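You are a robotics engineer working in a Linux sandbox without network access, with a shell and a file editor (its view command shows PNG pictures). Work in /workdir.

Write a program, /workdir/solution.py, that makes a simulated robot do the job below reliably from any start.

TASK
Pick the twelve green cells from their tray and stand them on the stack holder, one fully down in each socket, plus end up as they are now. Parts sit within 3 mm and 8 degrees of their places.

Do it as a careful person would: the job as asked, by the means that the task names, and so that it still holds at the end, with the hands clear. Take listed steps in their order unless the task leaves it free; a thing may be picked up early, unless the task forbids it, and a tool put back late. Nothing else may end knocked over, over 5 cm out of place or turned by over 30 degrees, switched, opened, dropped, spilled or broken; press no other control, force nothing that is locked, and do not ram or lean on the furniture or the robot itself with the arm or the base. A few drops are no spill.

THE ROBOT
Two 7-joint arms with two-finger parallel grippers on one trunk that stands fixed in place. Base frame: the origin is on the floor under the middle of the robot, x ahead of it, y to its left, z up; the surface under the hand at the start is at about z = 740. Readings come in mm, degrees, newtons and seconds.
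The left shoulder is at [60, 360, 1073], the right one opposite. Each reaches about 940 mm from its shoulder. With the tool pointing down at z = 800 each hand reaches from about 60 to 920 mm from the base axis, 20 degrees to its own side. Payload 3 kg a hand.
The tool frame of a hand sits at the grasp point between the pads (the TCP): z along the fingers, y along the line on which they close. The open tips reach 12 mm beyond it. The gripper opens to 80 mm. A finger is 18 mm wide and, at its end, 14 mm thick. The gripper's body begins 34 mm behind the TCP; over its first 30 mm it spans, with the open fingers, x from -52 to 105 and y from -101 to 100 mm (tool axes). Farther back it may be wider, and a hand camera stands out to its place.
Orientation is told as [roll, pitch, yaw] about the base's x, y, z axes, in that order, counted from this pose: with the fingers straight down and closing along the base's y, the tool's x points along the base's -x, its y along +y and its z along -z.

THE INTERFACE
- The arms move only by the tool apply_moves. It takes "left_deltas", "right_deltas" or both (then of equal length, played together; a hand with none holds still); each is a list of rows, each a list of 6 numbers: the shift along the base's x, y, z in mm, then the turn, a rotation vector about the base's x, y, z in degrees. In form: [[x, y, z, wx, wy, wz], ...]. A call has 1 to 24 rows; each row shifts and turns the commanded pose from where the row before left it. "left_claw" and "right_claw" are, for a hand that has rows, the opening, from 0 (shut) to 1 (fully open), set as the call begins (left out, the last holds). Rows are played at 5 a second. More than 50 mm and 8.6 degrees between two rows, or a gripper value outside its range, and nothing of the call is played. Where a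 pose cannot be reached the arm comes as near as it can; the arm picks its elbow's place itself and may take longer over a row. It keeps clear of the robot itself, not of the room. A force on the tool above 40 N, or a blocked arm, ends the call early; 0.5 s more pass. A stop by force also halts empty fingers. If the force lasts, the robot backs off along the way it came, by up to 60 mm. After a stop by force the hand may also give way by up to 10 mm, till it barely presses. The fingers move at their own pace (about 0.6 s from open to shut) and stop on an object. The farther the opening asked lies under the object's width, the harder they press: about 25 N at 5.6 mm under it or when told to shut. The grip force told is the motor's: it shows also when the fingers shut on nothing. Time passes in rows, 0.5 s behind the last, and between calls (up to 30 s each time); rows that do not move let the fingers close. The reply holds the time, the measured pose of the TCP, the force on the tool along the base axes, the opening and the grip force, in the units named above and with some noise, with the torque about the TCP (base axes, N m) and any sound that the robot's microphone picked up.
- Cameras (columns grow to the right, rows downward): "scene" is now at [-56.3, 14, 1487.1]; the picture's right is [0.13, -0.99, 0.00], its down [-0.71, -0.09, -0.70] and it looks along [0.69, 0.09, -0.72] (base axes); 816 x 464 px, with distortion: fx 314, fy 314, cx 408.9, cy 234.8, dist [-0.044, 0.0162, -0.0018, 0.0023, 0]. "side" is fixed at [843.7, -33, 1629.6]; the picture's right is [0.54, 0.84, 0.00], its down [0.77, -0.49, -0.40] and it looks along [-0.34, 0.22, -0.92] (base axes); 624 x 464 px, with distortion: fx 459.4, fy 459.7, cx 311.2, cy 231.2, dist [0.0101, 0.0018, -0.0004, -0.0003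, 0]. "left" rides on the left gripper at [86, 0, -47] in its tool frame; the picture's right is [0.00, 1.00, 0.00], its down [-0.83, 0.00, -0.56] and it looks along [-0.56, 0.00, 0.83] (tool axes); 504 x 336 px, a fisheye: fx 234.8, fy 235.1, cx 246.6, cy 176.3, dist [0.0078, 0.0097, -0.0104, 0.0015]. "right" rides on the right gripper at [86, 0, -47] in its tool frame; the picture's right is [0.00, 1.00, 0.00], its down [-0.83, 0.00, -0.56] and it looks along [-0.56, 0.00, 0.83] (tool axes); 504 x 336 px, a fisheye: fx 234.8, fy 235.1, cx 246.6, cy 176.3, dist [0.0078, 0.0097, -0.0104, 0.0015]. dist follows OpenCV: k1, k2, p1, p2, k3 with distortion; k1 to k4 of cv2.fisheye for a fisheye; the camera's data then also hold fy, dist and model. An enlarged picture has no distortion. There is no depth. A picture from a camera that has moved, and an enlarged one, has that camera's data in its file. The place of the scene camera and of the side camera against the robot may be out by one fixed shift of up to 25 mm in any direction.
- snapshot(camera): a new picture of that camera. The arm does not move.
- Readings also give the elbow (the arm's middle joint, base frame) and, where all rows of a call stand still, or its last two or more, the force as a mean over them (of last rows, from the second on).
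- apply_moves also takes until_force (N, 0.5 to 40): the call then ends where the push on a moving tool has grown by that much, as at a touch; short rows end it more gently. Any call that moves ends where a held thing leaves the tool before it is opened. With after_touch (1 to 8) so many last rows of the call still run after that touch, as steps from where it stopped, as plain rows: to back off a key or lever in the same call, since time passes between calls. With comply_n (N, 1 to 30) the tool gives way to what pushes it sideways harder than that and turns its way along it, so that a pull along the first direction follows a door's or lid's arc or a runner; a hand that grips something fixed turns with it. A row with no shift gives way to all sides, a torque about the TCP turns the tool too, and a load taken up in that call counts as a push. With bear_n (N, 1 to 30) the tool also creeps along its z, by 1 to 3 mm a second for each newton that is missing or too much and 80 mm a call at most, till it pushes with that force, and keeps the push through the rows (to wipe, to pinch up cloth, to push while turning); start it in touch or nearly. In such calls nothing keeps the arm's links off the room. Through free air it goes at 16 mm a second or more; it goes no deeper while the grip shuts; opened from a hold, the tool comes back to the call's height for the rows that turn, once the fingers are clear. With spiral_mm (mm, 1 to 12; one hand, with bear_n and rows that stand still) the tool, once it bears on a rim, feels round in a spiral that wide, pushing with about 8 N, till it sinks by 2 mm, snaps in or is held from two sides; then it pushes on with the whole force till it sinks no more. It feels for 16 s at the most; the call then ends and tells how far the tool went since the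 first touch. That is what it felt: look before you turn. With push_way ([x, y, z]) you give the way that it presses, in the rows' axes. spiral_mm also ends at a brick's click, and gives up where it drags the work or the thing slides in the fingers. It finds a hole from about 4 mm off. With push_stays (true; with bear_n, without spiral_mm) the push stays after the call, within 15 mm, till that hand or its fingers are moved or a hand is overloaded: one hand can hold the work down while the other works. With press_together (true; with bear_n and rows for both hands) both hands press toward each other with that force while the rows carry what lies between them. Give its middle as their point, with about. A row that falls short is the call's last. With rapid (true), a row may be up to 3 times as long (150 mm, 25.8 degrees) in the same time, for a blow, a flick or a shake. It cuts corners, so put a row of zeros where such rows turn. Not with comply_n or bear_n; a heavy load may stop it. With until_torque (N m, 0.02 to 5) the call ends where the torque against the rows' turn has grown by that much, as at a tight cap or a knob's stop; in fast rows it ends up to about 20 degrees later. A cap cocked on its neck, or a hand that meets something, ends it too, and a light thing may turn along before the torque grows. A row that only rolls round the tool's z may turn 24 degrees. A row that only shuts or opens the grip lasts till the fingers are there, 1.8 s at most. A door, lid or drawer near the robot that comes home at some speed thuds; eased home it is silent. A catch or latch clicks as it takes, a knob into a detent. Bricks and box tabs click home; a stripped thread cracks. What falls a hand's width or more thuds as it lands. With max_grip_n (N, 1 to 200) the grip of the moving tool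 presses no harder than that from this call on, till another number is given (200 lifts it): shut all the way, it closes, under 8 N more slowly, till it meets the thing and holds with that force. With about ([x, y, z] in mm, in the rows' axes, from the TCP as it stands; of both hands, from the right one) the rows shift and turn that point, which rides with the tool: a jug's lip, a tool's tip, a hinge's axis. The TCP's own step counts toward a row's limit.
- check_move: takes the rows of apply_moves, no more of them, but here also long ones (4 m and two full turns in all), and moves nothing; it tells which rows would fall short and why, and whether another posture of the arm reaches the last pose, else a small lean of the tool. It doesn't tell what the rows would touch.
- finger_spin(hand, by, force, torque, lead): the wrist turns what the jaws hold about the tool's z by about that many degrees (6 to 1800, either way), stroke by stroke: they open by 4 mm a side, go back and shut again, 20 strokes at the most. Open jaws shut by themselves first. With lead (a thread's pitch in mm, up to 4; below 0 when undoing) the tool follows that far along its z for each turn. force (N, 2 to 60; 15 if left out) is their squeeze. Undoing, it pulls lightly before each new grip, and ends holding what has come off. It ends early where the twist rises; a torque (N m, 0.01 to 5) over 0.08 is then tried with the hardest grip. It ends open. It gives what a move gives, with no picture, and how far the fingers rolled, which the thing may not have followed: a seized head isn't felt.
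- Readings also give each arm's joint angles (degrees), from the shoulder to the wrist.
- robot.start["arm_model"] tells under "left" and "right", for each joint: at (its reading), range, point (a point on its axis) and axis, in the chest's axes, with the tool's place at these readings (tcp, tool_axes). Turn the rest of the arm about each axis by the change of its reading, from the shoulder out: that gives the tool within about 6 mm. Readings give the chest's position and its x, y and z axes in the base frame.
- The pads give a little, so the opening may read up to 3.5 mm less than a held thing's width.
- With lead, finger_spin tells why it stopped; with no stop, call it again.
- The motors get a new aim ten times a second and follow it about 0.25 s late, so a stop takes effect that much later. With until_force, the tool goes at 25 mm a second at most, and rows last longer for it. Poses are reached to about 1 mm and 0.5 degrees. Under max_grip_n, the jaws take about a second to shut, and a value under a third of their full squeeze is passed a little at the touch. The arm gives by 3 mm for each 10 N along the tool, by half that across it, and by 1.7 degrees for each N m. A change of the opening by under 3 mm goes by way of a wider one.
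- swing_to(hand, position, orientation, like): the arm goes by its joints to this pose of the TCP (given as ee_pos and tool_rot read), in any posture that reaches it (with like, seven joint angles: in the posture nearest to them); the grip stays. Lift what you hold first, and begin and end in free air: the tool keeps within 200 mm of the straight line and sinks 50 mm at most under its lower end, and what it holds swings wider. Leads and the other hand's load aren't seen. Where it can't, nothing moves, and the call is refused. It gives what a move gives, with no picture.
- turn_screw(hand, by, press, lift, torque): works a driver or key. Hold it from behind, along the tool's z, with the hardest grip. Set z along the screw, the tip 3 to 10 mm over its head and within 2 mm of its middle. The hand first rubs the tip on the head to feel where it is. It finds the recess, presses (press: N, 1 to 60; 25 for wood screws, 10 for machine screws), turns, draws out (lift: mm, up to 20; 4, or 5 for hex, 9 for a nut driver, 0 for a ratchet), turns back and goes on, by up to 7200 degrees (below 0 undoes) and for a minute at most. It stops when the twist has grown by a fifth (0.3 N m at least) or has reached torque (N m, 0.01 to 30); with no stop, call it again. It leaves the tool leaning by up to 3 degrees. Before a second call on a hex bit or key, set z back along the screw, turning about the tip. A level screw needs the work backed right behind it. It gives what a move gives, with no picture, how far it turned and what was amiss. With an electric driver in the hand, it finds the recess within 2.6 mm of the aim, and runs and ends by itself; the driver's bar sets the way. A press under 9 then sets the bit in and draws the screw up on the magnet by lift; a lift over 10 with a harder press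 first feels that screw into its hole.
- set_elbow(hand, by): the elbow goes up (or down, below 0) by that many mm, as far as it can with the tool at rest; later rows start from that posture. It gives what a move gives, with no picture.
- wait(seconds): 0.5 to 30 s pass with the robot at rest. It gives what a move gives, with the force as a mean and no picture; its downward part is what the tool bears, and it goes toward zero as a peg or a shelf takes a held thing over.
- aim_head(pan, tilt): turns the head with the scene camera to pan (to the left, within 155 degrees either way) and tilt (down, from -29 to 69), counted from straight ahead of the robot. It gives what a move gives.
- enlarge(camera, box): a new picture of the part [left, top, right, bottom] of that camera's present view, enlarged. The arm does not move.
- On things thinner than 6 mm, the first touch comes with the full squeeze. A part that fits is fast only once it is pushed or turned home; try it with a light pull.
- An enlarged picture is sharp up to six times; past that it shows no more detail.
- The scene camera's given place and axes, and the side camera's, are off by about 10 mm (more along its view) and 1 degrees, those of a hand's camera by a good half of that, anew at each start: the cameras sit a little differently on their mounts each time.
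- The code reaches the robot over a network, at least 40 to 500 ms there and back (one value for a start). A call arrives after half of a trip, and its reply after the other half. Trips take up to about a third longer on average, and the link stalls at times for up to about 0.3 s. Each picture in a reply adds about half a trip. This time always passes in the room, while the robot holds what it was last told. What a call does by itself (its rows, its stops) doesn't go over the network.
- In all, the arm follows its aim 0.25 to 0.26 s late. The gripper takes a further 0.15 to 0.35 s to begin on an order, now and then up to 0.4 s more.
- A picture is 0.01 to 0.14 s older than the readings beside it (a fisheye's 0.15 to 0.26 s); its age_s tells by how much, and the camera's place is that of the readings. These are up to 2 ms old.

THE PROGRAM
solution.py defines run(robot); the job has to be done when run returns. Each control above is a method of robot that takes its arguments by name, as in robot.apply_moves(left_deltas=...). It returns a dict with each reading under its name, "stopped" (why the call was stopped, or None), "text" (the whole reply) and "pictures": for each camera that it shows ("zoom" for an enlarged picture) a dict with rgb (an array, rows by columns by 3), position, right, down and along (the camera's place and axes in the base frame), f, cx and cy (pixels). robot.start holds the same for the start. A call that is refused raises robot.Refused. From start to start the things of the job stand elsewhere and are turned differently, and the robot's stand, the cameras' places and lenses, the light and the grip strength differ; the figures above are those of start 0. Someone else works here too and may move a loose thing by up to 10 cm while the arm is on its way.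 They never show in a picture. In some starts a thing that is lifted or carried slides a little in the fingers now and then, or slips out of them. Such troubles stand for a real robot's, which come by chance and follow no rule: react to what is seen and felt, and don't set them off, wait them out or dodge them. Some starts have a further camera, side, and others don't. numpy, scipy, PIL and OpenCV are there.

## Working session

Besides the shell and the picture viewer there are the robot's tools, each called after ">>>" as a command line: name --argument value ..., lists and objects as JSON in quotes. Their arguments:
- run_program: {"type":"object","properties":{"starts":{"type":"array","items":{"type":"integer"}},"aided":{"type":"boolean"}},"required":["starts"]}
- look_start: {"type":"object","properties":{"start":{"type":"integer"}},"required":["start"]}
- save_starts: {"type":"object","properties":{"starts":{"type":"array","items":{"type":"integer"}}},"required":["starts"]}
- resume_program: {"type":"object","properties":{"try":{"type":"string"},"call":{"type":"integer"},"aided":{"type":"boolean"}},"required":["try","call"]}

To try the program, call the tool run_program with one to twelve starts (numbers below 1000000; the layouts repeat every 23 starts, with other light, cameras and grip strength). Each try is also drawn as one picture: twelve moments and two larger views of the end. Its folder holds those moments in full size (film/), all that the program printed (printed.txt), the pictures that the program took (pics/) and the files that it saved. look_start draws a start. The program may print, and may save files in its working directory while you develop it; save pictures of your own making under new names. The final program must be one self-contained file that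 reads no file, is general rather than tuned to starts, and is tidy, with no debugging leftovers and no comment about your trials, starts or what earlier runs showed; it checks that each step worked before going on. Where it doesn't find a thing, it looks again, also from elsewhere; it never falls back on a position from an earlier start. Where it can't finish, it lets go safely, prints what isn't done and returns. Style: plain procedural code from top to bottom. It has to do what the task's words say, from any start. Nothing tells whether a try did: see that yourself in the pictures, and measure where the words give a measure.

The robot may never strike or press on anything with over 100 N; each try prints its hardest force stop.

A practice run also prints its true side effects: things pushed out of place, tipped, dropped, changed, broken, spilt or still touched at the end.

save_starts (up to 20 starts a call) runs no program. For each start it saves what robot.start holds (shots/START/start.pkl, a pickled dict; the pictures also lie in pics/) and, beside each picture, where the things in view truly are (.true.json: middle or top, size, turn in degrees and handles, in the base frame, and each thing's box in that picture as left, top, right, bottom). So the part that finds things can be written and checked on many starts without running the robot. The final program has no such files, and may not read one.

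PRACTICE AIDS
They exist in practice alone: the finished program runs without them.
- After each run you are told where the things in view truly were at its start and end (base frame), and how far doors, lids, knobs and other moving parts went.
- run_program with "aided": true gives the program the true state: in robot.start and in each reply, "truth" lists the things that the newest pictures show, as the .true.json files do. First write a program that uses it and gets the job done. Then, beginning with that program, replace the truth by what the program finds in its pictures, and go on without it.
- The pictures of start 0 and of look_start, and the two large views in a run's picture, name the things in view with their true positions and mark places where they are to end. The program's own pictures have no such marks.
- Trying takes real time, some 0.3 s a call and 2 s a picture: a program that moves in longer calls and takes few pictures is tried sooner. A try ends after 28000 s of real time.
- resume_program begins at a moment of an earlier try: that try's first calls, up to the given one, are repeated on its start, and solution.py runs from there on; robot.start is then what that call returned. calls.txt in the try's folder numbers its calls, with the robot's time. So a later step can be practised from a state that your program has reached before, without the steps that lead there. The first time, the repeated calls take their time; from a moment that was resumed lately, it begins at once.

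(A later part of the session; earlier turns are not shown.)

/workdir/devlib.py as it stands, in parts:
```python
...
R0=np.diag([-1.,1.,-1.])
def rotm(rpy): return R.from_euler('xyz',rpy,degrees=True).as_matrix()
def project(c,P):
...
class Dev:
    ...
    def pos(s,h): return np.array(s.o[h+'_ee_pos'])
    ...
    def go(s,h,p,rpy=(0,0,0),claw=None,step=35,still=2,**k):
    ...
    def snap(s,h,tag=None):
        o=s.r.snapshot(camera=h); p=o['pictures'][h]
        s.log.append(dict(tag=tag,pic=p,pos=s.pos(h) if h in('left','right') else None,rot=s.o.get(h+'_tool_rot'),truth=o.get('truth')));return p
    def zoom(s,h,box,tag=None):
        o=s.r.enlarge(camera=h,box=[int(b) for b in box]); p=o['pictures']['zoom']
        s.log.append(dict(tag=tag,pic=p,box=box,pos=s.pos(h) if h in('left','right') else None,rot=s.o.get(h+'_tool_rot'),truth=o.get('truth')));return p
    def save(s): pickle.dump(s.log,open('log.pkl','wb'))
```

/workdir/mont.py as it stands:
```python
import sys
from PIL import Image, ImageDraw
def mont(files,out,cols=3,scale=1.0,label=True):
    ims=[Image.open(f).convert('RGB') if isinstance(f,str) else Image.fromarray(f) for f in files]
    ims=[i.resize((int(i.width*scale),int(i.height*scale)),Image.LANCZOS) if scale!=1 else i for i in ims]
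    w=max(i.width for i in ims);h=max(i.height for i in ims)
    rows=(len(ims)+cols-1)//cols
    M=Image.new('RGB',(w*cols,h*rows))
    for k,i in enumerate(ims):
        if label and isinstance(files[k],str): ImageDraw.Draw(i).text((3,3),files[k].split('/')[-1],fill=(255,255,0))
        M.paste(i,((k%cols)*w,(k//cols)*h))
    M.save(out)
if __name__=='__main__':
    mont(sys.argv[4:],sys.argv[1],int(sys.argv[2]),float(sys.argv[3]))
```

```bash
cd /workdir; cut -c1-140 runs/006_start0/printed.txt | head -42; python3 mont.py pics/m.png 6 0.62 runs/006_start0/pics/*zoom.png
```

```text
go left [ 450  450 1050] (0, 0, 0) -> [449.3, 449.5, 1050.0] [0.0, 0.0, 0.0] F [-0.28, 0.43, 0.1] w 79.7 0.1 None t 1.7
--- g 20
go right [597  38 850] (0, 0, 90) -> [598.4, 38.4, 849.6] [0.0, -0.1, 89.9] F [0.42, 0.03, -0.25] w 36.6 0.1 None t 5.2
go right [597.   38.  800.3] (0, 0, 90) -> [595.7, 37.1, 800.1] [0.0, -0.1, 89.8] F [0.08, 0.13, -0.62] w 36.6 0.0 None t 6.7
go right [597.   38.  797.3] (0, 0, 90) -> [597.6, 38.4, 797.5] [0.0, -0.1, 90.3] F [0.07, 0.16, -0.01] w 36.6 0.1 None t 8.0
go right [597.6  38.4 797.5] (0, 0, 90) -> [597.4, 38.4, 797.6] [0.0, 0.4, 89.9] F [-0.08, -0.16, -0.13] w 17.5 25.0 None t 10.1
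go right [597.   38.  877.6] (0, 0, 90) -> [597.1, 37.8, 878.5] [-0.1, -0.2, 89.9] F [-0.52, 0.0, -0.21] w 17.5 24.7 None t 11.8
go right [706.1 -44.5 877.6] (0, 0, 90) -> [706.5, -44.8, 877.7] [0.2, 0.0, 90.0] F [0.33, -0.09, -0.54] w 17.5 24.8 None t 14.0
go right [706.1 -44.5 832.6] (0, 0, 90) -> [705.8, -44.2, 832.2] [-0.1, 0.0, 90.1] F [0.26, 0.09, -0.83] w 17.5 24.5 None t 15.5
go right [706.1 -44.5 830.6] (0, 0, 90) -> [706.2, -45.4, 830.7] [-0.1, 0.0, 90.0] F [0.14, -0.07, -0.59] w 17.5 25.2 None t 16.8
go right [706.1 -44.5 802.6] (0, 0, 90) -> [706.0, -43.8, 813.7] [-0.1, 0.0, 90.0] F [-0.3, 0.1, 0.9] w 17.5 25.1 stopped in row 11 (right h
bottom z 756.1 [-0.3, 0.1, 0.9] [-0.01, -0.01, 0.03]
go right [706.  -43.8 813.7] (0, 0, 90) -> [706.1, -43.9, 813.7] [0.4, 0.0, 90.0] F [-0.36, -0.06, -0.44] w 23.5 0.0 None t 21.5
go right [706.1 -44.5 870. ] (0, 0, 90) -> [705.9, -44.0, 870.2] [0.0, 0.0, 90.0] F [-0.23, -0.2, 0.54] w 23.5 0.1 None t 23.1
[[706.0, -44.0, 788.0]]
--- g 9
go right [550 -13 850] (0, 0, 90) -> [550.9, -13.2, 850.9] [-0.1, 0.0, 90.0] F [-0.33, 0.24, 0.21] w 35.6 0.1 None t 25.5
go right [550.  -13.  811.3] (0, 0, 90) -> [549.4, -12.5, 810.7] [0.0, 0.0, 90.1] F [0.2, 0.11, -0.04] w 35.6 0.1 None t 27.0
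go right [550.  -13.  808.3] (0, 0, 90) -> [550.5, -13.4, 808.7] [0.0, 0.0, 90.0] F [0.15, 0.15, -0.15] w 35.6 0.1 None t 28.3
go right [550.5 -13.4 808.7] (0, 0, 90) -> [550.5, -13.4, 807.8] [-0.1, 0.0, 90.0] F [0.11, 0.03, 0.01] w 17.3 24.7 None t 30.8
go right [550.  -13.  887.8] (0, 0, 90) -> [548.6, -13.0, 888.0] [0.0, 0.0, 90.0] F [0.15, 0.2, -0.23] w 17.3 25.3 None t 32.5
go right [706.1 -24.  887.8] (0, 0, 90) -> [706.2, -24.5, 887.4] [-0.1, 0.0, 90.0] F [0.78, 0.08, -0.54] w 17.3 25.2 None t 34.9
go right [706.1 -24.  842.8] (0, 0, 90) -> [706.3, -24.2, 843.0] [0.0, 0.0, 90.0] F [0.22, 0.44, -0.51] w 17.3 24.9 None t 36.4
go right [706.1 -24.  840.8] (0, 0, 90) -> [706.2, -24.2, 840.9] [0.0, 0.0, 90.0] F [0.3, 0.07, -0.42] w 17.3 24.8 None t 37.8
go right [706.1 -24.  812.8] (0, 0, 90) -> [706.1, -23.2, 837.6] [0.0, 0.0, 90.0] F [-0.1, 0.4, 0.0] w 17.3 25.1 stopped in row 5 (right han
bottom z 769.8 [-0.1, 0.4, 0.0] [-0.03, -0.07, 0.03]
go right [706.1 -23.2 837.6] (0, 0, 90) -> [706.1, -23.2, 837.6] [0.0, 0.0, 90.0] F [0.04, -0.15, 0.14] w 24.4 0.0 None t 41.8
go right [706.1 -24.  870. ] (0, 0, 90) -> [706.4, -24.2, 869.1] [0.0, 0.0, 90.0] F [-0.07, 0.17, 0.57] w 24.4 0.0 None t 43.1
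[[706.0, -24.0, 788.0], [706.0, -45.0, 788.0]]
--- g 7
go right [536 129 850] (0, 0, 90) -> [535.7, 129.6, 851.4] [0.0, 0.0, 90.1] F [-0.48, 0.57, 0.0] w 36.4 0.1 None t 46.0
go right [536.  129.  813.3] (0, 0, 90) -> [536.1, 128.6, 813.3] [0.0, 0.0, 90.0] F [0.39, 0.05, -0.25] w 36.4 0.1 None t 47.5
go right [536.  129.  810.3] (0, 0, 90) -> [536.0, 128.6, 810.3] [0.0, 0.0, 90.0] F [0.12, -0.26, -0.14] w 36.4 0.0 None t 48.8
go right [536.  128.6 810.3] (0, 0, 90) -> [536.0, 128.6, 810.3] [0.0, 0.0, 90.0] F [0.13, -0.02, 0.04] w 17.2 24.6 None t 51.4
go right [536.  129.  890.3] (0, 0, 90) -> [536.0, 129.2, 889.7] [0.0, 0.0, 90.0] F [-0.26, -0.15, 0.03] w 17.2 25.0 None t 53.1
go right [706.1  -3.5 890.3] (0, 0, 90) -> [705.6, -4.5, 890.5] [0.0, 0.0, 90.0] F [0.23, -0.17, -0.68] w 17.2 24.9 None t 56.0
go right [706.1  -3.5 845.3] (0, 0, 90) -> [705.9, -3.0, 845.0] [0.0, 0.0, 90.1] F [0.01, 0.12, -1.17] w 17.2 24.1 None t 57.5
go right [706.1  -3.5 843.3] (0, 0, 90) -> [706.6, -4.1, 843.4] [0.0, 0.0, 90.0] F [0.08, 0.2, -0.31] w 17.2 24.6 None t 58.8
go right [706.1  -3.5 815.3] (0, 0, 90) -> [706.4, -3.0, 840.3] [0.0, 0.0, 90.0] F [-0.1, 0.6, 0.2] w 17.2 24.8 stopped in row 4 (right hand
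bottom z 770.0 [-0.1, 0.6, 0.2] [-0.03, 0.03, 0.01]
go right [706.4  -3.  840.3] (0, 0, 90) -> [706.5, -3.0, 840.3] [0.0, 0.0, 90.0] F [-0.15, -0.05, 0.1] w 24.0 0.1 None t 62.5
go right [706.1  -3.5 870. ] (0, 0, 90) -> [706.2, -3.7, 870.4] [0.0, 0.0, 90.0] F [-0.17, -0.12, 0.2] w 24.0 0.0 None t 63.8
```

View /workdir/pics/m.png

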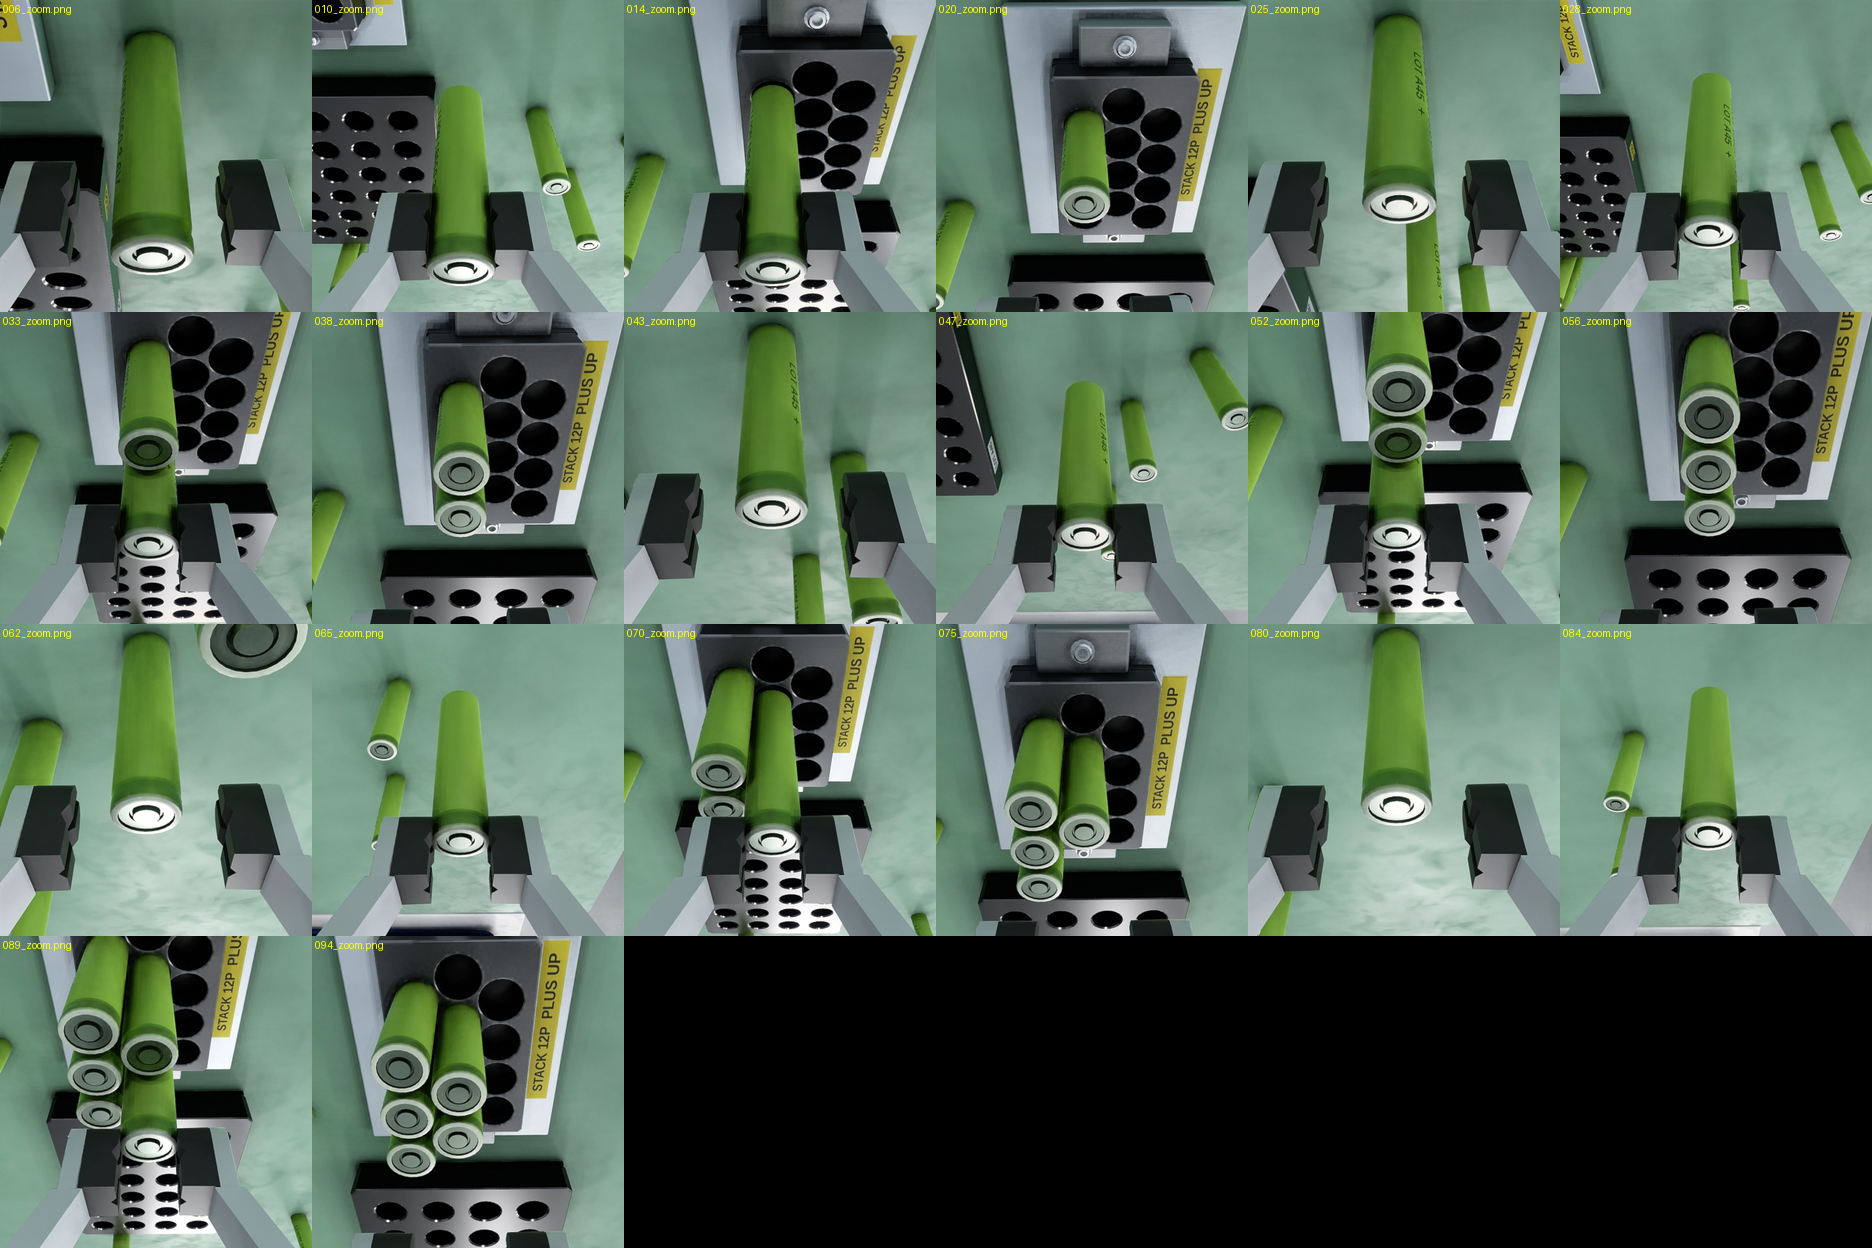

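```bash
cd /workdir; cat > e3.py <<'E'
def run(robot):
    d=Dev(robot)
    d.go('left',[450,450,1050])
    def raw(rows,**k):
        d.o=o=robot.apply_moves(right_deltas=[list(map(float,r))+[0]*(6-len(r)) for r in rows],**k)
        print('raw',np.sum([r[:3] for r in rows],0).round(1),k,'->',o['right_ee_pos'],o['right_tool_rot'],o.get('right_mean force',o['right_wrist_force']),o['right_width'],o['time_s'],o['stopped'])
        return o
    Z=[0,0,0]
    d.go('right',[688,-19,900],(0,0,90),claw=0.45)
    for r in [[0,0,-3]]*4+[[0,0,3]]*2+[[0,0,-3]]*2+[[.4,0,0]]*3+[[-.4,0,0]]*3+[[0,.4,0]]*3+[[0,-.4,0]]*3+[Z]*2: raw([r,Z,Z])
    S=[(706.1,-44.5),(706.1,-24),(706.1,-3.5),(688.1,-34.25),(688.1,-13.75),(688.1,6.75)]
    OFF=[(1.5,0),(0,1.5),(-1.2,-1.2),(0,-1.5),(-1.5,0),(0,3)]
    for k,((cx,cy),(sx,sy),off) in enumerate(zip([(597,38),(550,-13),(536,129),(449,160),(431,105),(498,209)],S,OFF)):
        g=7
        print('--- k',k,off)
        gy=3 if k==5 else 0
        d.go('right',[cx,cy+gy,850],(0,0,90),claw=0.45)
        d.go('right',[cx,cy+gy,817.3-g+3],(0,0,90))
        d.go('right',[cx,cy+gy,817.3-g],(0,0,90))
        raw([Z]*4,right_claw=0)
        zg=d.pos('right')[2]
        if k==5:
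            d.zoom('right',[160,140,340,335],'held')
            print([t for t in d.log[-1]['truth'] if t['name']=='battery cell' and abs(t['centre'][0]-cx)<10 and abs(t['centre'][1]-cy)<10])
        d.go('right',[cx,cy,zg+86],(0,0,90))
        d.go('right',[sx,sy,zg+86],(0,0,90))
        d.go('right',[sx,sy,zg+35],(0,0,90))
        d.go('right',[sx+off[0],sy+off[1],zg+32],(0,0,90))
        if k%2==0:
            o=raw([Z]*3,bear_n=4,spiral_mm=3)
            print(o['text'].split('head pan')[1])
        else:
            raw([[0,0,-1]]*4,until_force=2)
            a=np.arange(23)*np.pi/4;r=np.r_[np.linspace(0,2.5,20),1.6,.8,0]
            P=np.c_[r*np.cos(a),r*np.sin(a),0*a]
            o=raw(list(np.diff(P,axis=0)),bear_n=2)
            print(o['text'].split('head pan')[1])
        print('bottom z',740+d.pos('right')[2]-zg)
        d.zoom('right',[160,140,340,335],'in')
        print([(t['centre'],t['tilt']) for t in d.log[-1]['truth'] if t['name']=='battery cell' and abs(t['centre'][0]-690)<40 and abs(t['centre'][1]+19)<60])
        raw([Z]*3,right_claw=0.3)
        d.go('right',[sx,sy,870],(0,0,90))
    d.snap('right')
    d.save()
E
cat devlib.py e3.py > solution.py
```

```text
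(no output)
```

>>> run_program --starts '[0]' --aided true

```text
start 0: the program ran to its end; ended at 186 s after 101 calls; force stops 0; side effects: none; picture: runs/007_start0/film.png
truly, at the start (base frame, mm): battery cell middle [514.0, 320.0, 772.0], turned -100.0 degrees; battery cell middle [863.0, 185.0, 772.0], turned -160.0 degrees; battery cell middle [719.0, 307.0, 772.0], turned -44.0 degrees; battery cell middle [722.0, 342.0, 772.0], turned 77.0 degrees; battery cell middle [536.0, 129.0, 772.0], turned 111.0 degrees; battery cell middle [449.0, 160.0, 772.0], turned -19.0 degrees; battery cell middle [789.0, 40.0, 772.0], turned -140.0 degrees; battery cell middle [431.0, 105.0, 772.0], turned -47.0 degrees; battery cell middle [550.0, -13.0, 772.0], turned 119.0 degrees; battery cell middle [919.0, 150.0, 772.0], turned 111.0 degrees; battery cell middle [498.0, 209.0, 772.0], turned -67.0 degrees; battery cell middle [597.0, 38.0, 772.0], turned -97.0 degrees; cell tray middle [688.0, 191.0, 752.0], turned -90.0 degrees
truly, at the end (base frame, mm): battery cell middle [514.0, 320.0, 772.0], turned -100.0 degrees; battery cell middle [863.0, 185.0, 772.0], turned -160.0 degrees; battery cell middle [719.0, 307.0, 772.0], turned -44.0 degrees; battery cell middle [722.0, 342.0, 772.0], turned 77.0 degrees; battery cell middle [706.0, -4.0, 788.0], turned 112.0 degrees; battery cell middle [688.0, -35.0, 788.0], turned -19.0 degrees; battery cell middle [789.0, 40.0, 772.0], turned -140.0 degrees; battery cell middle [688.0, -14.0, 788.0], turned -46.0 degrees; battery cell middle [706.0, -24.0, 788.0], turned 118.0 degrees; battery cell middle [919.0, 150.0, 772.0], turned 111.0 degrees; battery cell middle [688.0,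 7.0, 788.0], turned -66.0 degrees; battery cell middle [706.0, -45.0, 788.0], turned -97.0 degrees; cell tray middle [688.0, 191.0, 752.0], turned -90.0 degrees; suction cup middle [718.0, -219.0, 770.0], turned -90.0 degrees; suction cup middle [718.0, -320.0, 830.0], turned -90.0 degrees; suction cup middle [718.0, -341.0, 830.0], turned -90.0 degrees
 17.5 156.2 stopped in row 3 (right hand): it sank and bears again, or is held from two sides; the commanded pose is now the measured one
, tilt: [7.4, 45.8]
stopped in row 3 (right hand): it sank and bears again, or is held from two sides; the commanded pose is now the measured one
bottom z 762.4000000000001
[([706.0, -4.0, 788.0], 0), ([688.0, -35.0, 788.0], 0), ([688.0, -13.0, 795.0], 1), ([706.0, -24.0, 788.0], 0), ([706.0, -45.0, 788.0], 0)]
raw [0 0 0] {'right_claw': 0.3} -> [688.1, -12.5, 833.1] [-0.4, 0.2, 90.4] [-0.06, 0.0, 0.41] 24.2 158.3 None
go right [688.1 -13.8 870. ] (0, 0, 90) -> [688.2, -13.9, 869.6] [0.0, 0.2, 89.9] F [-0.12, 0.04, 0.27] w 24.2 0.0 None t 159.8
--- k 5 (0, 3)
go right [498 212 850] (0, 0, 90) -> [498.6, 212.4, 850.0] [0.0, -0.3, 90.2] F [-0.26, -0.06, 0.18] w 36.2 0.0 None t 162.7
go right [498.  212.  813.3] (0, 0, 90) -> [498.1, 212.1, 813.4] [0.0, 0.2, 89.7] F [0.22, 0.3, -0.05] w 36.2 0.1 None t 164.2
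go right [498.  212.  810.3] (0, 0, 90) -> [498.4, 212.0, 810.4] [0.0, -0.1, 90.1] F [-0.11, -0.16, 0.06] w 36.2 0.0 None t 165.5
raw [0 0 0] {'right_claw': 0} -> [498.4, 212.0, 810.3] [0.0, -0.1, 90.1] [0.16, -0.1, -0.03] 17.5 167.4 None
[{'name': 'battery cell', 'centre': [498.0, 209.0, 773.0], 'size': [18.0, 18.0, 65.0], 'yaw': -67.0, 'tilt': 1, 'foot_top_z': [740.0, 805.0]}]
go right [498.  209.  896.3] (0, 0, 90) -> [497.6, 207.5, 895.5] [0.0, -0.1, 90.1] F [0.06, -0.36, -0.11] w 17.5 24.8 None t 169.5
go right [688.1   6.8 896.3] (0, 0, 90) -> [687.9, 7.7, 897.6] [0.0, -0.1, 90.1] F [0.14, -0.64, -0.44] w 17.5 24.7 None t 172.2
go right [688.1   6.8 845.3] (0, 0, 90) -> [688.1, 7.0, 845.2] [-0.1, 0.0, 90.1] F [0.04, 0.86, -0.36] w 17.5 25.0 None t 173.9
go right [688.1   9.8 842.3] (0, 0, 90) -> [687.8, 9.4, 841.6] [0.0, 0.3, 89.6] F [-0.34, 0.24, -0.29] w 17.5 25.3 None t 175.2
raw [ 0  0 -4] {'until_force': 2} -> [688.3, 9.9, 838.0] [0.0, 0.2, 89.6] [0.2, 0.5, -0.8] 17.5 176.8 None
raw [-0. -0.  0.] {'bear_n': 2} -> [688.4, 9.9, 833.3] [0.1, 0.1, 89.7] [-1.2, 0.3, 2.9] 17.5 181.9 None
, tilt: [7.4, 45.8]
bottom z 763.0
[([707.0, -4.0, 789.0], 1), ([688.0, -35.0, 788.0], 0), ([688.0, -14.0, 788.0], 0), ([706.0, -24.0, 788.0], 0), ([688.0, 6.0, 796.0], 1), ([706.0, -45.0, 788.0], 0)]
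raw [0 0 0] {'right_claw': 0.3} -> [689.2, 10.4, 833.7] [-0.2, 0.1, 89.7] [0.9, 0.79, 4.3] 24.7 183.7 None
go right [688.1   6.8 870. ] (0, 0, 90) -> [687.6, 5.3, 867.7] [0.2, 0.2, 90.2] F [-0.18, -0.03, 0.05] w 24.6 0.1 None t 185.2
```

```bash
cd /workdir; cut -c1-230 runs/007_start0/printed.txt | grep -v '^go' | sed 's/; the commanded pose.*//'
```

```text
raw [ 0  0 -3] {} -> [688.4, -18.4, 896.2] [-0.1, 0.0, 89.9] [-0.42, 0.0, 0.04] 36.6 6.5 None
raw [ 0  0 -3] {} -> [687.9, -18.5, 893.2] [-0.1, 0.0, 89.9] [-0.51, 0.18, 0.06] 36.6 7.8 None
raw [ 0  0 -3] {} -> [687.8, -18.8, 890.1] [-0.1, 0.0, 89.9] [0.1, -0.13, -0.21] 36.6 9.2 None
raw [ 0  0 -3] {} -> [687.8, -18.4, 887.4] [-0.1, 0.0, 89.9] [0.2, -0.01, 0.24] 36.6 10.5 None
raw [0 0 3] {} -> [687.9, -18.6, 890.4] [-0.1, 0.0, 89.9] [-0.05, -0.31, -0.28] 36.6 11.8 None
raw [0 0 3] {} -> [687.9, -18.6, 893.6] [-0.1, 0.0, 89.9] [0.18, -0.16, 0.29] 36.6 13.1 None
raw [ 0  0 -3] {} -> [688.1, -18.4, 890.1] [-0.1, 0.0, 89.9] [-0.03, 0.1, 0.06] 36.6 14.4 None
raw [ 0  0 -3] {} -> [687.5, -18.8, 887.7] [-0.1, 0.0, 89.9] [-0.06, 0.35, 0.09] 36.6 15.7 None
raw [0.4 0.  0. ] {} -> [688.6, -18.5, 887.4] [-0.1, 0.0, 89.9] [-0.12, -0.04, -0.05] 36.6 17.0 None
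raw [0.4 0.  0. ] {} -> [688.5, -18.5, 887.5] [-0.1, 0.0, 89.9] [-0.41, 0.39, 0.09] 36.6 18.4 None
raw [0.4 0.  0. ] {} -> [688.5, -18.5, 887.5] [-0.1, 0.0, 89.9] [0.21, -0.27, -0.07] 36.6 19.7 None
raw [-0.4  0.   0. ] {} -> [688.5, -18.5, 887.5] [-0.1, 0.0, 89.9] [0.01, -0.16, 0.11] 36.6 21.0 None
raw [-0.4  0.   0. ] {} -> [688.5, -18.5, 887.5] [-0.1, 0.0, 89.9] [-0.04, -0.04, -0.16] 36.6 22.3 None
raw [-0.4  0.   0. ] {} -> [688.5, -18.5, 887.5] [-0.1, 0.0, 89.9] [0.08, -0.22, -0.07] 36.6 23.6 None
raw [0.  0.4 0. ] {} -> [687.1, -17.6, 887.5] [-0.1, 0.0, 89.9] [0.01, -0.07, -0.5] 36.6 24.9 None
raw [0.  0.4 0. ] {} -> [687.1, -17.7, 887.5] [-0.1, 0.0, 89.9] [-0.24, 0.07, 0.21] 36.6 26.2 None
raw [0.  0.4 0. ] {} -> [687.1, -17.7, 887.5] [-0.1, 0.0, 89.9] [-0.03, -0.07, 0.03] 36.6 27.6 None
raw [ 0.  -0.4  0. ] {} -> [687.1, -17.7, 887.5] [-0.1, 0.0, 89.9] [0.08, 0.1, -0.27] 36.6 28.9 None
raw [ 0.  -0.4  0. ] {} -> [687.1, -17.7, 887.5] [-0.1, 0.0, 89.9] [-0.25, 0.04, -0.14] 36.6 30.2 None
raw [ 0.  -0.4  0. ] {} -> [687.3, -18.7, 887.4] [-0.1, 0.0, 89.9] [0.44, 0.13, 0.13] 36.6 31.5 None
raw [0 0 0] {} -> [687.2, -18.7, 887.3] [-0.1, 0.0, 89.9] [0.18, -0.01, 0.0] 36.6 32.8 None
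raw [0 0 0] {} -> [687.2, -18.7, 887.3] [-0.1, 0.0, 89.9] [0.14, 0.12, -0.19] 36.6 34.1 None
--- k 0 (1.5, 0)
raw [0 0 0] {'right_claw': 0} -> [596.6, 38.7, 810.5] [-0.2, 0.0, 89.9] [0.19, -0.06, 0.1] 17.4 40.8 None
raw [0 0 0] {'bear_n': 4, 'spiral_mm': 3} -> [708.5, -42.1, 826.3] [0.5, 0.5, 90.4] [-0.68, -0.22, 2.77] 17.4 58.9 stopped in row 3 (right hand): it sank and bears again, or is held from two sides
, tilt: [7.4, 45.8]
stopped in row 3 (right hand): it sank and bears again, or is held from two sides
bottom z 755.8
[([707.0, -44.0, 789.0], 2)]
raw [0 0 0] {'right_claw': 0.3} -> [708.5, -42.1, 826.2] [0.5, 0.5, 90.4] [0.0, -0.04, 0.13] 24.6 61.0 None
--- k 1 (0, 1.5)
raw [0 0 0] {'right_claw': 0} -> [550.6, -13.0, 809.7] [-0.2, 0.0, 90.1] [-0.02, -0.18, 0.1] 17.2 69.4 None
raw [ 0  0 -4] {'until_force': 2} -> [705.9, -23.0, 839.7] [0.3, 0.0, 90.1] [0.1, -0.9, 0.2] 17.2 77.5 stopped in row 4 (right hand): the force on the tool changed by as much as was asked
raw [-0. -0.  0.] {'bear_n': 2} -> [705.5, -23.0, 835.6] [0.2, 0.1, 90.1] [0.0, 0.0, -0.9] 17.2 82.7 None
, tilt: [7.4, 45.8]
bottom z 765.8999999999999
[([706.0, -24.0, 798.0], 2), ([706.0, -45.0, 788.0], 0)]
raw [0 0 0] {'right_claw': 0.3} -> [705.5, -22.9, 835.5] [0.2, 0.1, 90.1] [0.08, -0.12, -0.22] 24.6 84.7 None
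--- k 2 (-1.2, -1.2)
raw [0 0 0] {'right_claw': 0} -> [535.4, 129.7, 810.6] [0.0, 0.1, 89.6] [-0.09, 0.17, 0.1] 17.3 93.5 None
raw [0 0 0] {'bear_n': 4, 'spiral_mm': 3} -> [707.2, -6.6, 826.7] [0.4, 0.2, 90.0] [-0.52, 0.02, 2.48] 17.4 107.9 stopped in row 3 (right hand): it sank and bears again, or is held from two sides
, tilt: [7.4, 45.8]
stopped in row 3 (right hand): it sank and bears again, or is held from two sides
bottom z 756.1
[([707.0, -5.0, 789.0], 4), ([706.0, -25.0, 789.0], 1), ([706.0, -45.0, 788.0], 0)]
raw [0 0 0] {'right_claw': 0.3} -> [707.2, -6.6, 826.7] [0.4, 0.2, 90.0] [0.24, -0.02, -0.1] 24.5 109.8 None
--- k 3 (0, -1.5)
raw [0 0 0] {'right_claw': 0} -> [449.2, 160.7, 810.5] [0.2, 0.2, 90.0] [0.15, 0.2, 0.02] 17.3 118.9 None
raw [ 0  0 -4] {'until_force': 2} -> [687.7, -34.9, 837.6] [0.0, -0.1, 90.1] [-0.2, 0.9, -0.7] 17.3 127.9 None
raw [-0. -0.  0.] {'bear_n': 2} -> [687.5, -34.8, 833.4] [-0.1, -0.2, 90.1] [0.5, 1.8, 1.5] 17.3 133.0 None
, tilt: [7.4, 45.8]
bottom z 762.9000000000001
[([706.0, -4.0, 788.0], 0), ([688.0, -35.0, 795.0], 1), ([706.0, -24.0, 788.0], 0), ([706.0, -45.0, 788.0], 0)]
raw [0 0 0] {'right_claw': 0.3} -> [688.1, -35.5, 833.2] [-0.2, 0.0, 90.1] [0.39, 0.1, 3.03] 24.4 135.1 None
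--- k 4 (-1.5, 0)
raw [0 0 0] {'right_claw': 0} -> [431.5, 104.5, 810.8] [0.0, 0.0, 90.3] [-0.2, -0.12, 0.11] 17.5 144.2 None
raw [0 0 0] {'bear_n': 4, 'spiral_mm': 3} -> [688.1, -12.5, 833.2] [-0.4, 0.2, 90.4] [-0.28, -0.48, 2.24] 17.5 156.2 stopped in row 3 (right hand): it sank and bears again, or is held from two sides
, tilt: [7.4, 45.8]
stopped in row 3 (right hand): it sank and bears again, or is held from two sides
bottom z 762.4000000000001
[([706.0, -4.0, 788.0], 0), ([688.0, -35.0, 788.0], 0), ([688.0, -13.0, 795.0], 1), ([706.0, -24.0, 788.0], 0), ([706.0, -45.0, 788.0], 0)]
raw [0 0 0] {'right_claw': 0.3} -> [688.1, -12.5, 833.1] [-0.4, 0.2, 90.4] [-0.06, 0.0, 0.41] 24.2 158.3 None
--- k 5 (0, 3)
raw [0 0 0] {'right_claw': 0} -> [498.4, 212.0, 810.3] [0.0, -0.1, 90.1] [0.16, -0.1, -0.03] 17.5 167.4 None
[{'name': 'battery cell', 'centre': [498.0, 209.0, 773.0], 'size': [18.0, 18.0, 65.0], 'yaw': -67.0, 'tilt': 1, 'foot_top_z': [740.0, 805.0]}]
raw [ 0  0 -4] {'until_force': 2} -> [688.3, 9.9, 838.0] [0.0, 0.2, 89.6] [0.2, 0.5, -0.8] 17.5 176.8 None
raw [-0. -0.  0.] {'bear_n': 2} -> [688.4, 9.9, 833.3] [0.1, 0.1, 89.7] [-1.2, 0.3, 2.9] 17.5 181.9 None
, tilt: [7.4, 45.8]
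bottom z 763.0
[([707.0, -4.0, 789.0], 1), ([688.0, -35.0, 788.0], 0), ([688.0, -14.0, 788.0], 0), ([706.0, -24.0, 788.0], 0), ([688.0, 6.0, 796.0], 1), ([706.0, -45.0, 788.0], 0)]
raw [0 0 0] {'right_claw': 0.3} -> [689.2, 10.4, 833.7] [-0.2, 0.1, 89.7] [0.9, 0.79, 4.3] 24.7 183.7 None
```

>>> save_starts --starts '[25,26,27,28,29,30,31,32,33,34,35,36,37,38,39,40,41,42,62,85]'

```text
shots/25: start.pkl, pics/000_scene.true.json, pics/000_right.true.json, pics/000_left.true.json, pics/000_side.true.json
shots/26: start.pkl, pics/000_scene.true.json, pics/000_right.true.json, pics/000_left.true.json, pics/000_side.true.json
shots/27: start.pkl, pics/000_scene.true.json, pics/000_right.true.json, pics/000_left.true.json, pics/000_side.true.json
shots/28: start.pkl, pics/000_scene.true.json, pics/000_right.true.json, pics/000_left.true.json, pics/000_side.true.json
shots/29: start.pkl, pics/000_scene.true.json, pics/000_right.true.json, pics/000_left.true.json, pics/000_side.true.json
shots/30: start.pkl, pics/000_scene.true.json, pics/000_right.true.json, pics/000_left.true.json, pics/000_side.true.json
shots/31: start.pkl, pics/000_scene.true.json, pics/000_right.true.json, pics/000_left.true.json, pics/000_side.true.json
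shots/32: start.pkl, pics/000_scene.true.json, pics/000_right.true.json, pics/000_left.true.json, pics/000_side.true.json
shots/33: start.pkl, pics/000_scene.true.json, pics/000_right.true.json, pics/000_left.true.json, pics/000_side.true.json
shots/34: start.pkl, pics/000_scene.true.json, pics/000_right.true.json, pics/000_left.true.json, pics/000_side.true.json
shots/35: start.pkl, pics/000_scene.true.json, pics/000_right.true.json, pics/000_left.true.json, pics/000_side.true.json
shots/36: start.pkl, pics/000_scene.true.json, pics/000_right.true.json, pics/000_left.true.json, pics/000_side.true.json
shots/37: start.pkl, pics/000_scene.true.json, pics/000_right.true.json, pics/000_left.true.json, pics/000_side.true.json
shots/38: start.pkl, pics/000_scene.true.json, pics/000_right.true.json, pics/000_left.true.json, pics/000_side.true.json
shots/39: start.pkl, pics/000_scene.true.json, pics/000_right.true.json, pics/000_left.true.json, pics/000_side.true.json
shots/40: start.pkl, pics/000_scene.true.json, pics/000_right.true.json, pics/000_left.true.json, pics/000_side.true.json
shots/41: start.pkl, pics/000_scene.true.json, pics/000_right.true.json, pics/000_left.true.json, pics/000_side.true.json
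shots/42: start.pkl, pics/000_scene.true.json, pics/000_right.true.json, pics/000_left.true.json, pics/000_side.true.json
shots/62: start.pkl, pics/000_scene.true.json, pics/000_right.true.json, pics/000_left.true.json, pics/000_side.true.json
shots/85: start.pkl, pics/000_scene.true.json, pics/000_right.true.json, pics/000_left.true.json, pics/000_side.true.json
```

```bash
cd /workdir; cat > t1.py <<'E'
from devlib import *
import glob,json
np.set_printoptions(suppress=True,precision=2,linewidth=150)
for r in('006',):
    for L in pickle.load(open(f'runs/{r}_start0/log.pkl','rb'))[::3]:
        A=rotm(L['rot'])@R0
        print(L['pos'],L['pic']['position']-L['pos']-A@[85.6,0,-47.7])
for s in sorted(int(p.split('/')[1]) for p in glob.glob('shots/*'))[::3]:
    st=pickle.load(open(f'shots/{s}/start.pkl','rb'))
    for h in('left','right'):
        c=st['pictures'][h];A=rotm(st[h+'_tool_rot'])@R0
        print(s,h[0],A.T@(c['position']-st[h+'_ee_pos']),A.T@c['along'],c['f'],c['cx'],c['cy'],c['model'],c['rgb'].shape[:2],np.median(c['rgb'][60:200,150:350].reshape(-1,3),0),'side' in st['pictures'])
E
python3 t1.py; python3 mont.py pics/m.png 4 0.9 $(for s in 1 4 6 9 13 16 19 22 25 28 31 34 37 39 62 85; do echo shots/$s/pics/000_right.png; done)
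```

```text
[597.6  38.4 797.5] [-1.35 -0.12 -0.05]
[705.9 -44.  870.2] [-1.  -0.3  0.1]
[706.2 -24.2 840.9] [-1.5 -0.3  0. ]
[536.  129.2 889.7] [-1.3  0.1  0.4]
[448.7 159.9 812.1] [-1.2 -0.  -0. ]
[688.1 -35.2 869.6] [-1.35 -0.4   0.4 ]
[688.3 -13.5 847.4] [-1.33 -0.03 -0.1 ]
0 l [ 85.8  -0.3 -47.8] [-0.56 -0.    0.83] 234.8 246.6 176.3 fisheye (336, 504) [ 83. 122. 109.] True
0 r [ 87.   -0.1 -47.7] [-0.56  0.    0.83] 234.8 246.6 176.3 fisheye (336, 504) [ 89. 121. 104.] True
3 l [ 85.2    0.35 -46.9 ] [-0.56 -0.    0.83] 234.8 246.6 176.3 fisheye (336, 504) [118. 158. 135.] True
3 r [ 84.   -0.6 -48. ] [-0.56  0.    0.83] 234.8 246.6 176.3 fisheye (336, 504) [104. 138. 115.] True
6 l [ 86.1  -0.2 -47.7] [-0.56 -0.    0.83] 234.8 246.6 176.3 fisheye (336, 504) [111. 150. 123.] True
6 r [ 85.7   1.2 -47.5] [-0.56 -0.    0.83] 234.8 246.6 176.3 fisheye (336, 504) [ 94. 126. 105.] True
9 l [ 84.3   0.  -45.1] [-0.56 -0.    0.83] 234.8 246.6 176.3 fisheye (336, 504) [138. 180. 155.] True
9 r [ 84.4   1.5 -48. ] [-0.56 -0.    0.83] 234.8 246.6 176.3 fisheye (336, 504) [138. 170. 147.] True
12 l [ 86.4  -0.3 -47.7] [-0.56  0.    0.83] 234.8 246.6 176.3 fisheye (336, 504) [101. 141. 121.] True
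12 r [ 85.4   1.2 -47.9] [-0.56  0.    0.83] 234.8 246.6 176.3 fisheye (336, 504) [ 98. 129. 111.] True
15 l [ 85.7   0.  -47.9] [-0.56  0.    0.83] 234.8 246.6 176.3 fisheye (336, 504) [ 96. 131. 117.] True
15 r [ 85.3  -1.5 -47.9] [-0.56  0.    0.83] 234.8 246.6 176.3 fisheye (336, 504) [103. 138. 127.] True
18 l [ 86.   -0.3 -48. ] [-0.56 -0.    0.83] 234.8 246.6 176.3 fisheye (336, 504) [104. 138. 114.] True
18 r [ 86.5   1.4 -48.1] [-0.56  0.    0.83] 234.8 246.6 176.3 fisheye (336, 504) [105. 138. 118.] True
21 l [ 85.8   0.3 -48.1] [-0.56  0.    0.83] 234.8 246.6 176.3 fisheye (336, 504) [100. 139. 118.] True
21 r [ 84.6  -1.5 -48. ] [-0.56  0.    0.83] 234.8 246.6 176.3 fisheye (336, 504) [107. 142. 121.] True
24 l [ 86.1  -0.3 -47.7] [-0.56  0.    0.83] 234.8 246.6 176.3 fisheye (336, 504) [ 81. 109.  92.] True
24 r [ 85.7   1.5 -48.1] [-0.56  0.    0.83] 234.8 246.6 176.3 fisheye (336, 504) [ 97. 132. 113.] True
27 l [ 86.1   0.  -47.7] [-0.56  0.    0.83] 234.8 246.6 176.3 fisheye (336, 504) [102. 138. 112.] True
27 r [ 85.2   1.3 -48. ] [-0.56  0.    0.83] 234.8 246.6 176.3 fisheye (336, 504) [103. 139. 113.] True
30 l [ 85.4  -0.2 -47.5] [-0.56  0.    0.83] 234.8 246.6 176.3 fisheye (336, 504) [113. 153. 132.] True
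30 r [ 87.3  -1.  -47.7] [-0.56  0.    0.83] 234.8 246.6 176.3 fisheye (336, 504) [108. 155. 139.] True
33 l [ 85.9   0.1 -47.2] [-0.56 -0.    0.83] 234.8 246.6 176.3 fisheye (336, 504) [118. 153. 125.] True
33 r [ 85.2   1.  -47.7] [-0.56 -0.    0.83] 234.8 246.6 176.3 fisheye (336, 504) [120. 152. 126.] True
36 l [ 86.4   0.3 -47.7] [-0.56 -0.    0.83] 234.8 246.6 176.3 fisheye (336, 504) [ 80. 113.  90.] True
36 r [ 84.6   1.4 -48. ] [-0.56 -0.    0.83] 234.8 246.6 176.3 fisheye (336, 504) [ 82. 118. 100.] True
39 l [ 86.1   0.  -47.9] [-0.56  0.    0.83] 234.8 246.6 176.3 fisheye (336, 504) [ 86. 124. 109.] True
39 r [ 84.9   1.3 -47.9] [-0.56  0.    0.83] 234.8 246.6 176.3 fisheye (336, 504) [ 87. 122. 104.] True
42 l [ 85.9   0.2 -47.9] [-0.56  0.    0.83] 234.8 246.6 176.3 fisheye (336, 504) [104. 148. 128.] True
42 r [ 84.2  -0.1 -47.8] [-0.56  0.    0.83] 234.8 246.6 176.3 fisheye (336, 504) [106. 147. 128.] True
```

View /workdir/pics/m.png

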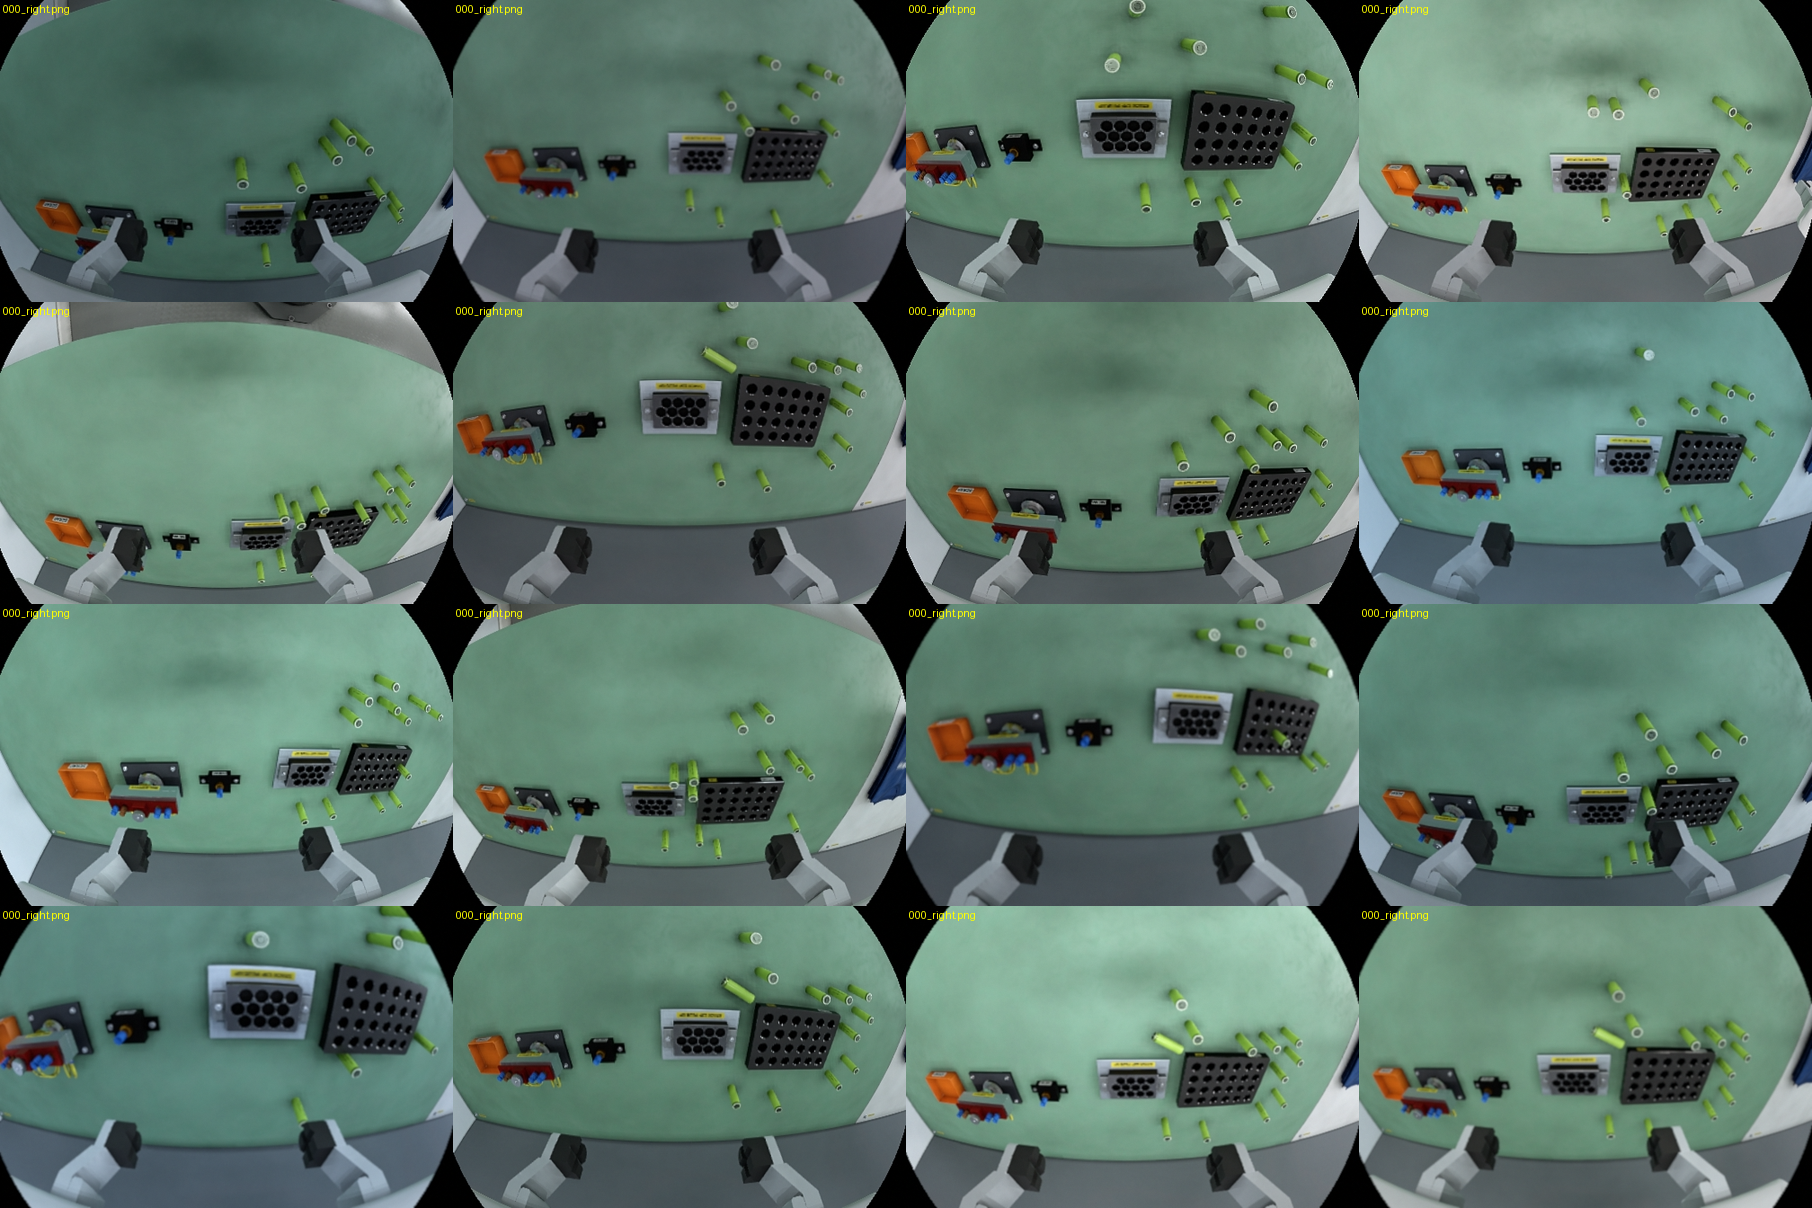

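```bash
cd /workdir; python3 - <<'E'
from devlib import *
log=pickle.load(open('runs/003_start0/log.pkl','rb'));print(log[0].keys())
st=pickle.load(open('shots/16/start.pkl','rb'));c=st['pictures']['side']
A=np.array([c['right'],c['down'],c['along']]).T
P=[]
for u,v in[(336,204),(313,230)]:
    w=A@[(u-c['cx'])/c['f'],(v-c['cy'])/c['f'],1];P.append(c['position']+w*(749-c['position'][2])/w[2])
print(P,np.degrees(np.arctan2(*(P[1]-P[0])[1::-1])))
E
cat > e4.py <<'E'
def run(robot):
    d=Dev(robot)
    d.go('left',[400,480,1050])
    C=np.array([593,-152,749.])
    def zm(P,r,tag):
        p=d.snap('right','full');uv=project(p,P);d.zoom('right',[uv[0]-r,uv[1]-r,uv[0]+r,uv[1]+r],tag)
    for yaw in(61,-30,150,241):
        if yaw==241: d.go('right',[593,-152,880],(0,0,200))
        else: d.go('right',[593,-152,880],(0,0,yaw),claw=.45)
        if yaw==241: d.go('right',[593,-152,880],(0,0,225))
        zm(C,60,'lying')
    d.go('right',[593,-152,900],(0,0,100))
    d.go('right',[500,-330,900],(0,0,0))
    for kw in[dict(right_deltas=[[0,0,0,0,72,0],[0,0,-105,0,0,0]]),dict(right_deltas=[[500,0,0,0,0,0],[0,0,-105,0,0,0]]),dict(right_deltas=[[0,0,0,0,0,-170]])]:
        o=robot.check_move(**kw);print({k:v for k,v in o.items()})
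    d.go('right',[430,-330,900],(0,72,0));print(d.o['text'])
    d.snap('scene');d.snap('side')
    d.go('right',[430,-330,800],(0,72,0),until_force=4);print(d.o['text'])
    d.snap('scene');d.snap('side')
    d.go('right',[430,-330,900],(0,72,0))
    d.go('right',[560,-50,950],(0,0,0))
    d.go('left',[500,150,950],(0,0,-90))
    p=d.snap('right');p=d.snap('left')
    d.go('right',[560,-50,950],(0,0,90))
    d.go('left',[560,230,1000],(0,-60,-90))
    p=d.snap('left')
    d.go('right',[560,-50,950],(0,0,0))
    p=d.snap('left')
    d.save()
E
python3 - <<'E'
s=open('/workdir/e4.py').read()
s=s.replace("d.go('left',[500,150,950],(0,0,-90))\n    p=d.snap('right');p=d.snap('left')\n","d.go('left',[560,330,1000],(0,0,-90))\n").replace("[560,230,1000]","[560,280,1000]")
open('/workdir/e4.py','w').write(s)
E
cat devlib.py e4.py > solution.py
```

```text
dict_keys(['stopped', 'text', 'taken', 'truth', 'pictures'])
[array([ 593.02540652, -175.74747021,  749.        ]), array([ 621.75407767, -124.30325174,  749.        ])] 60.819124657548805
```

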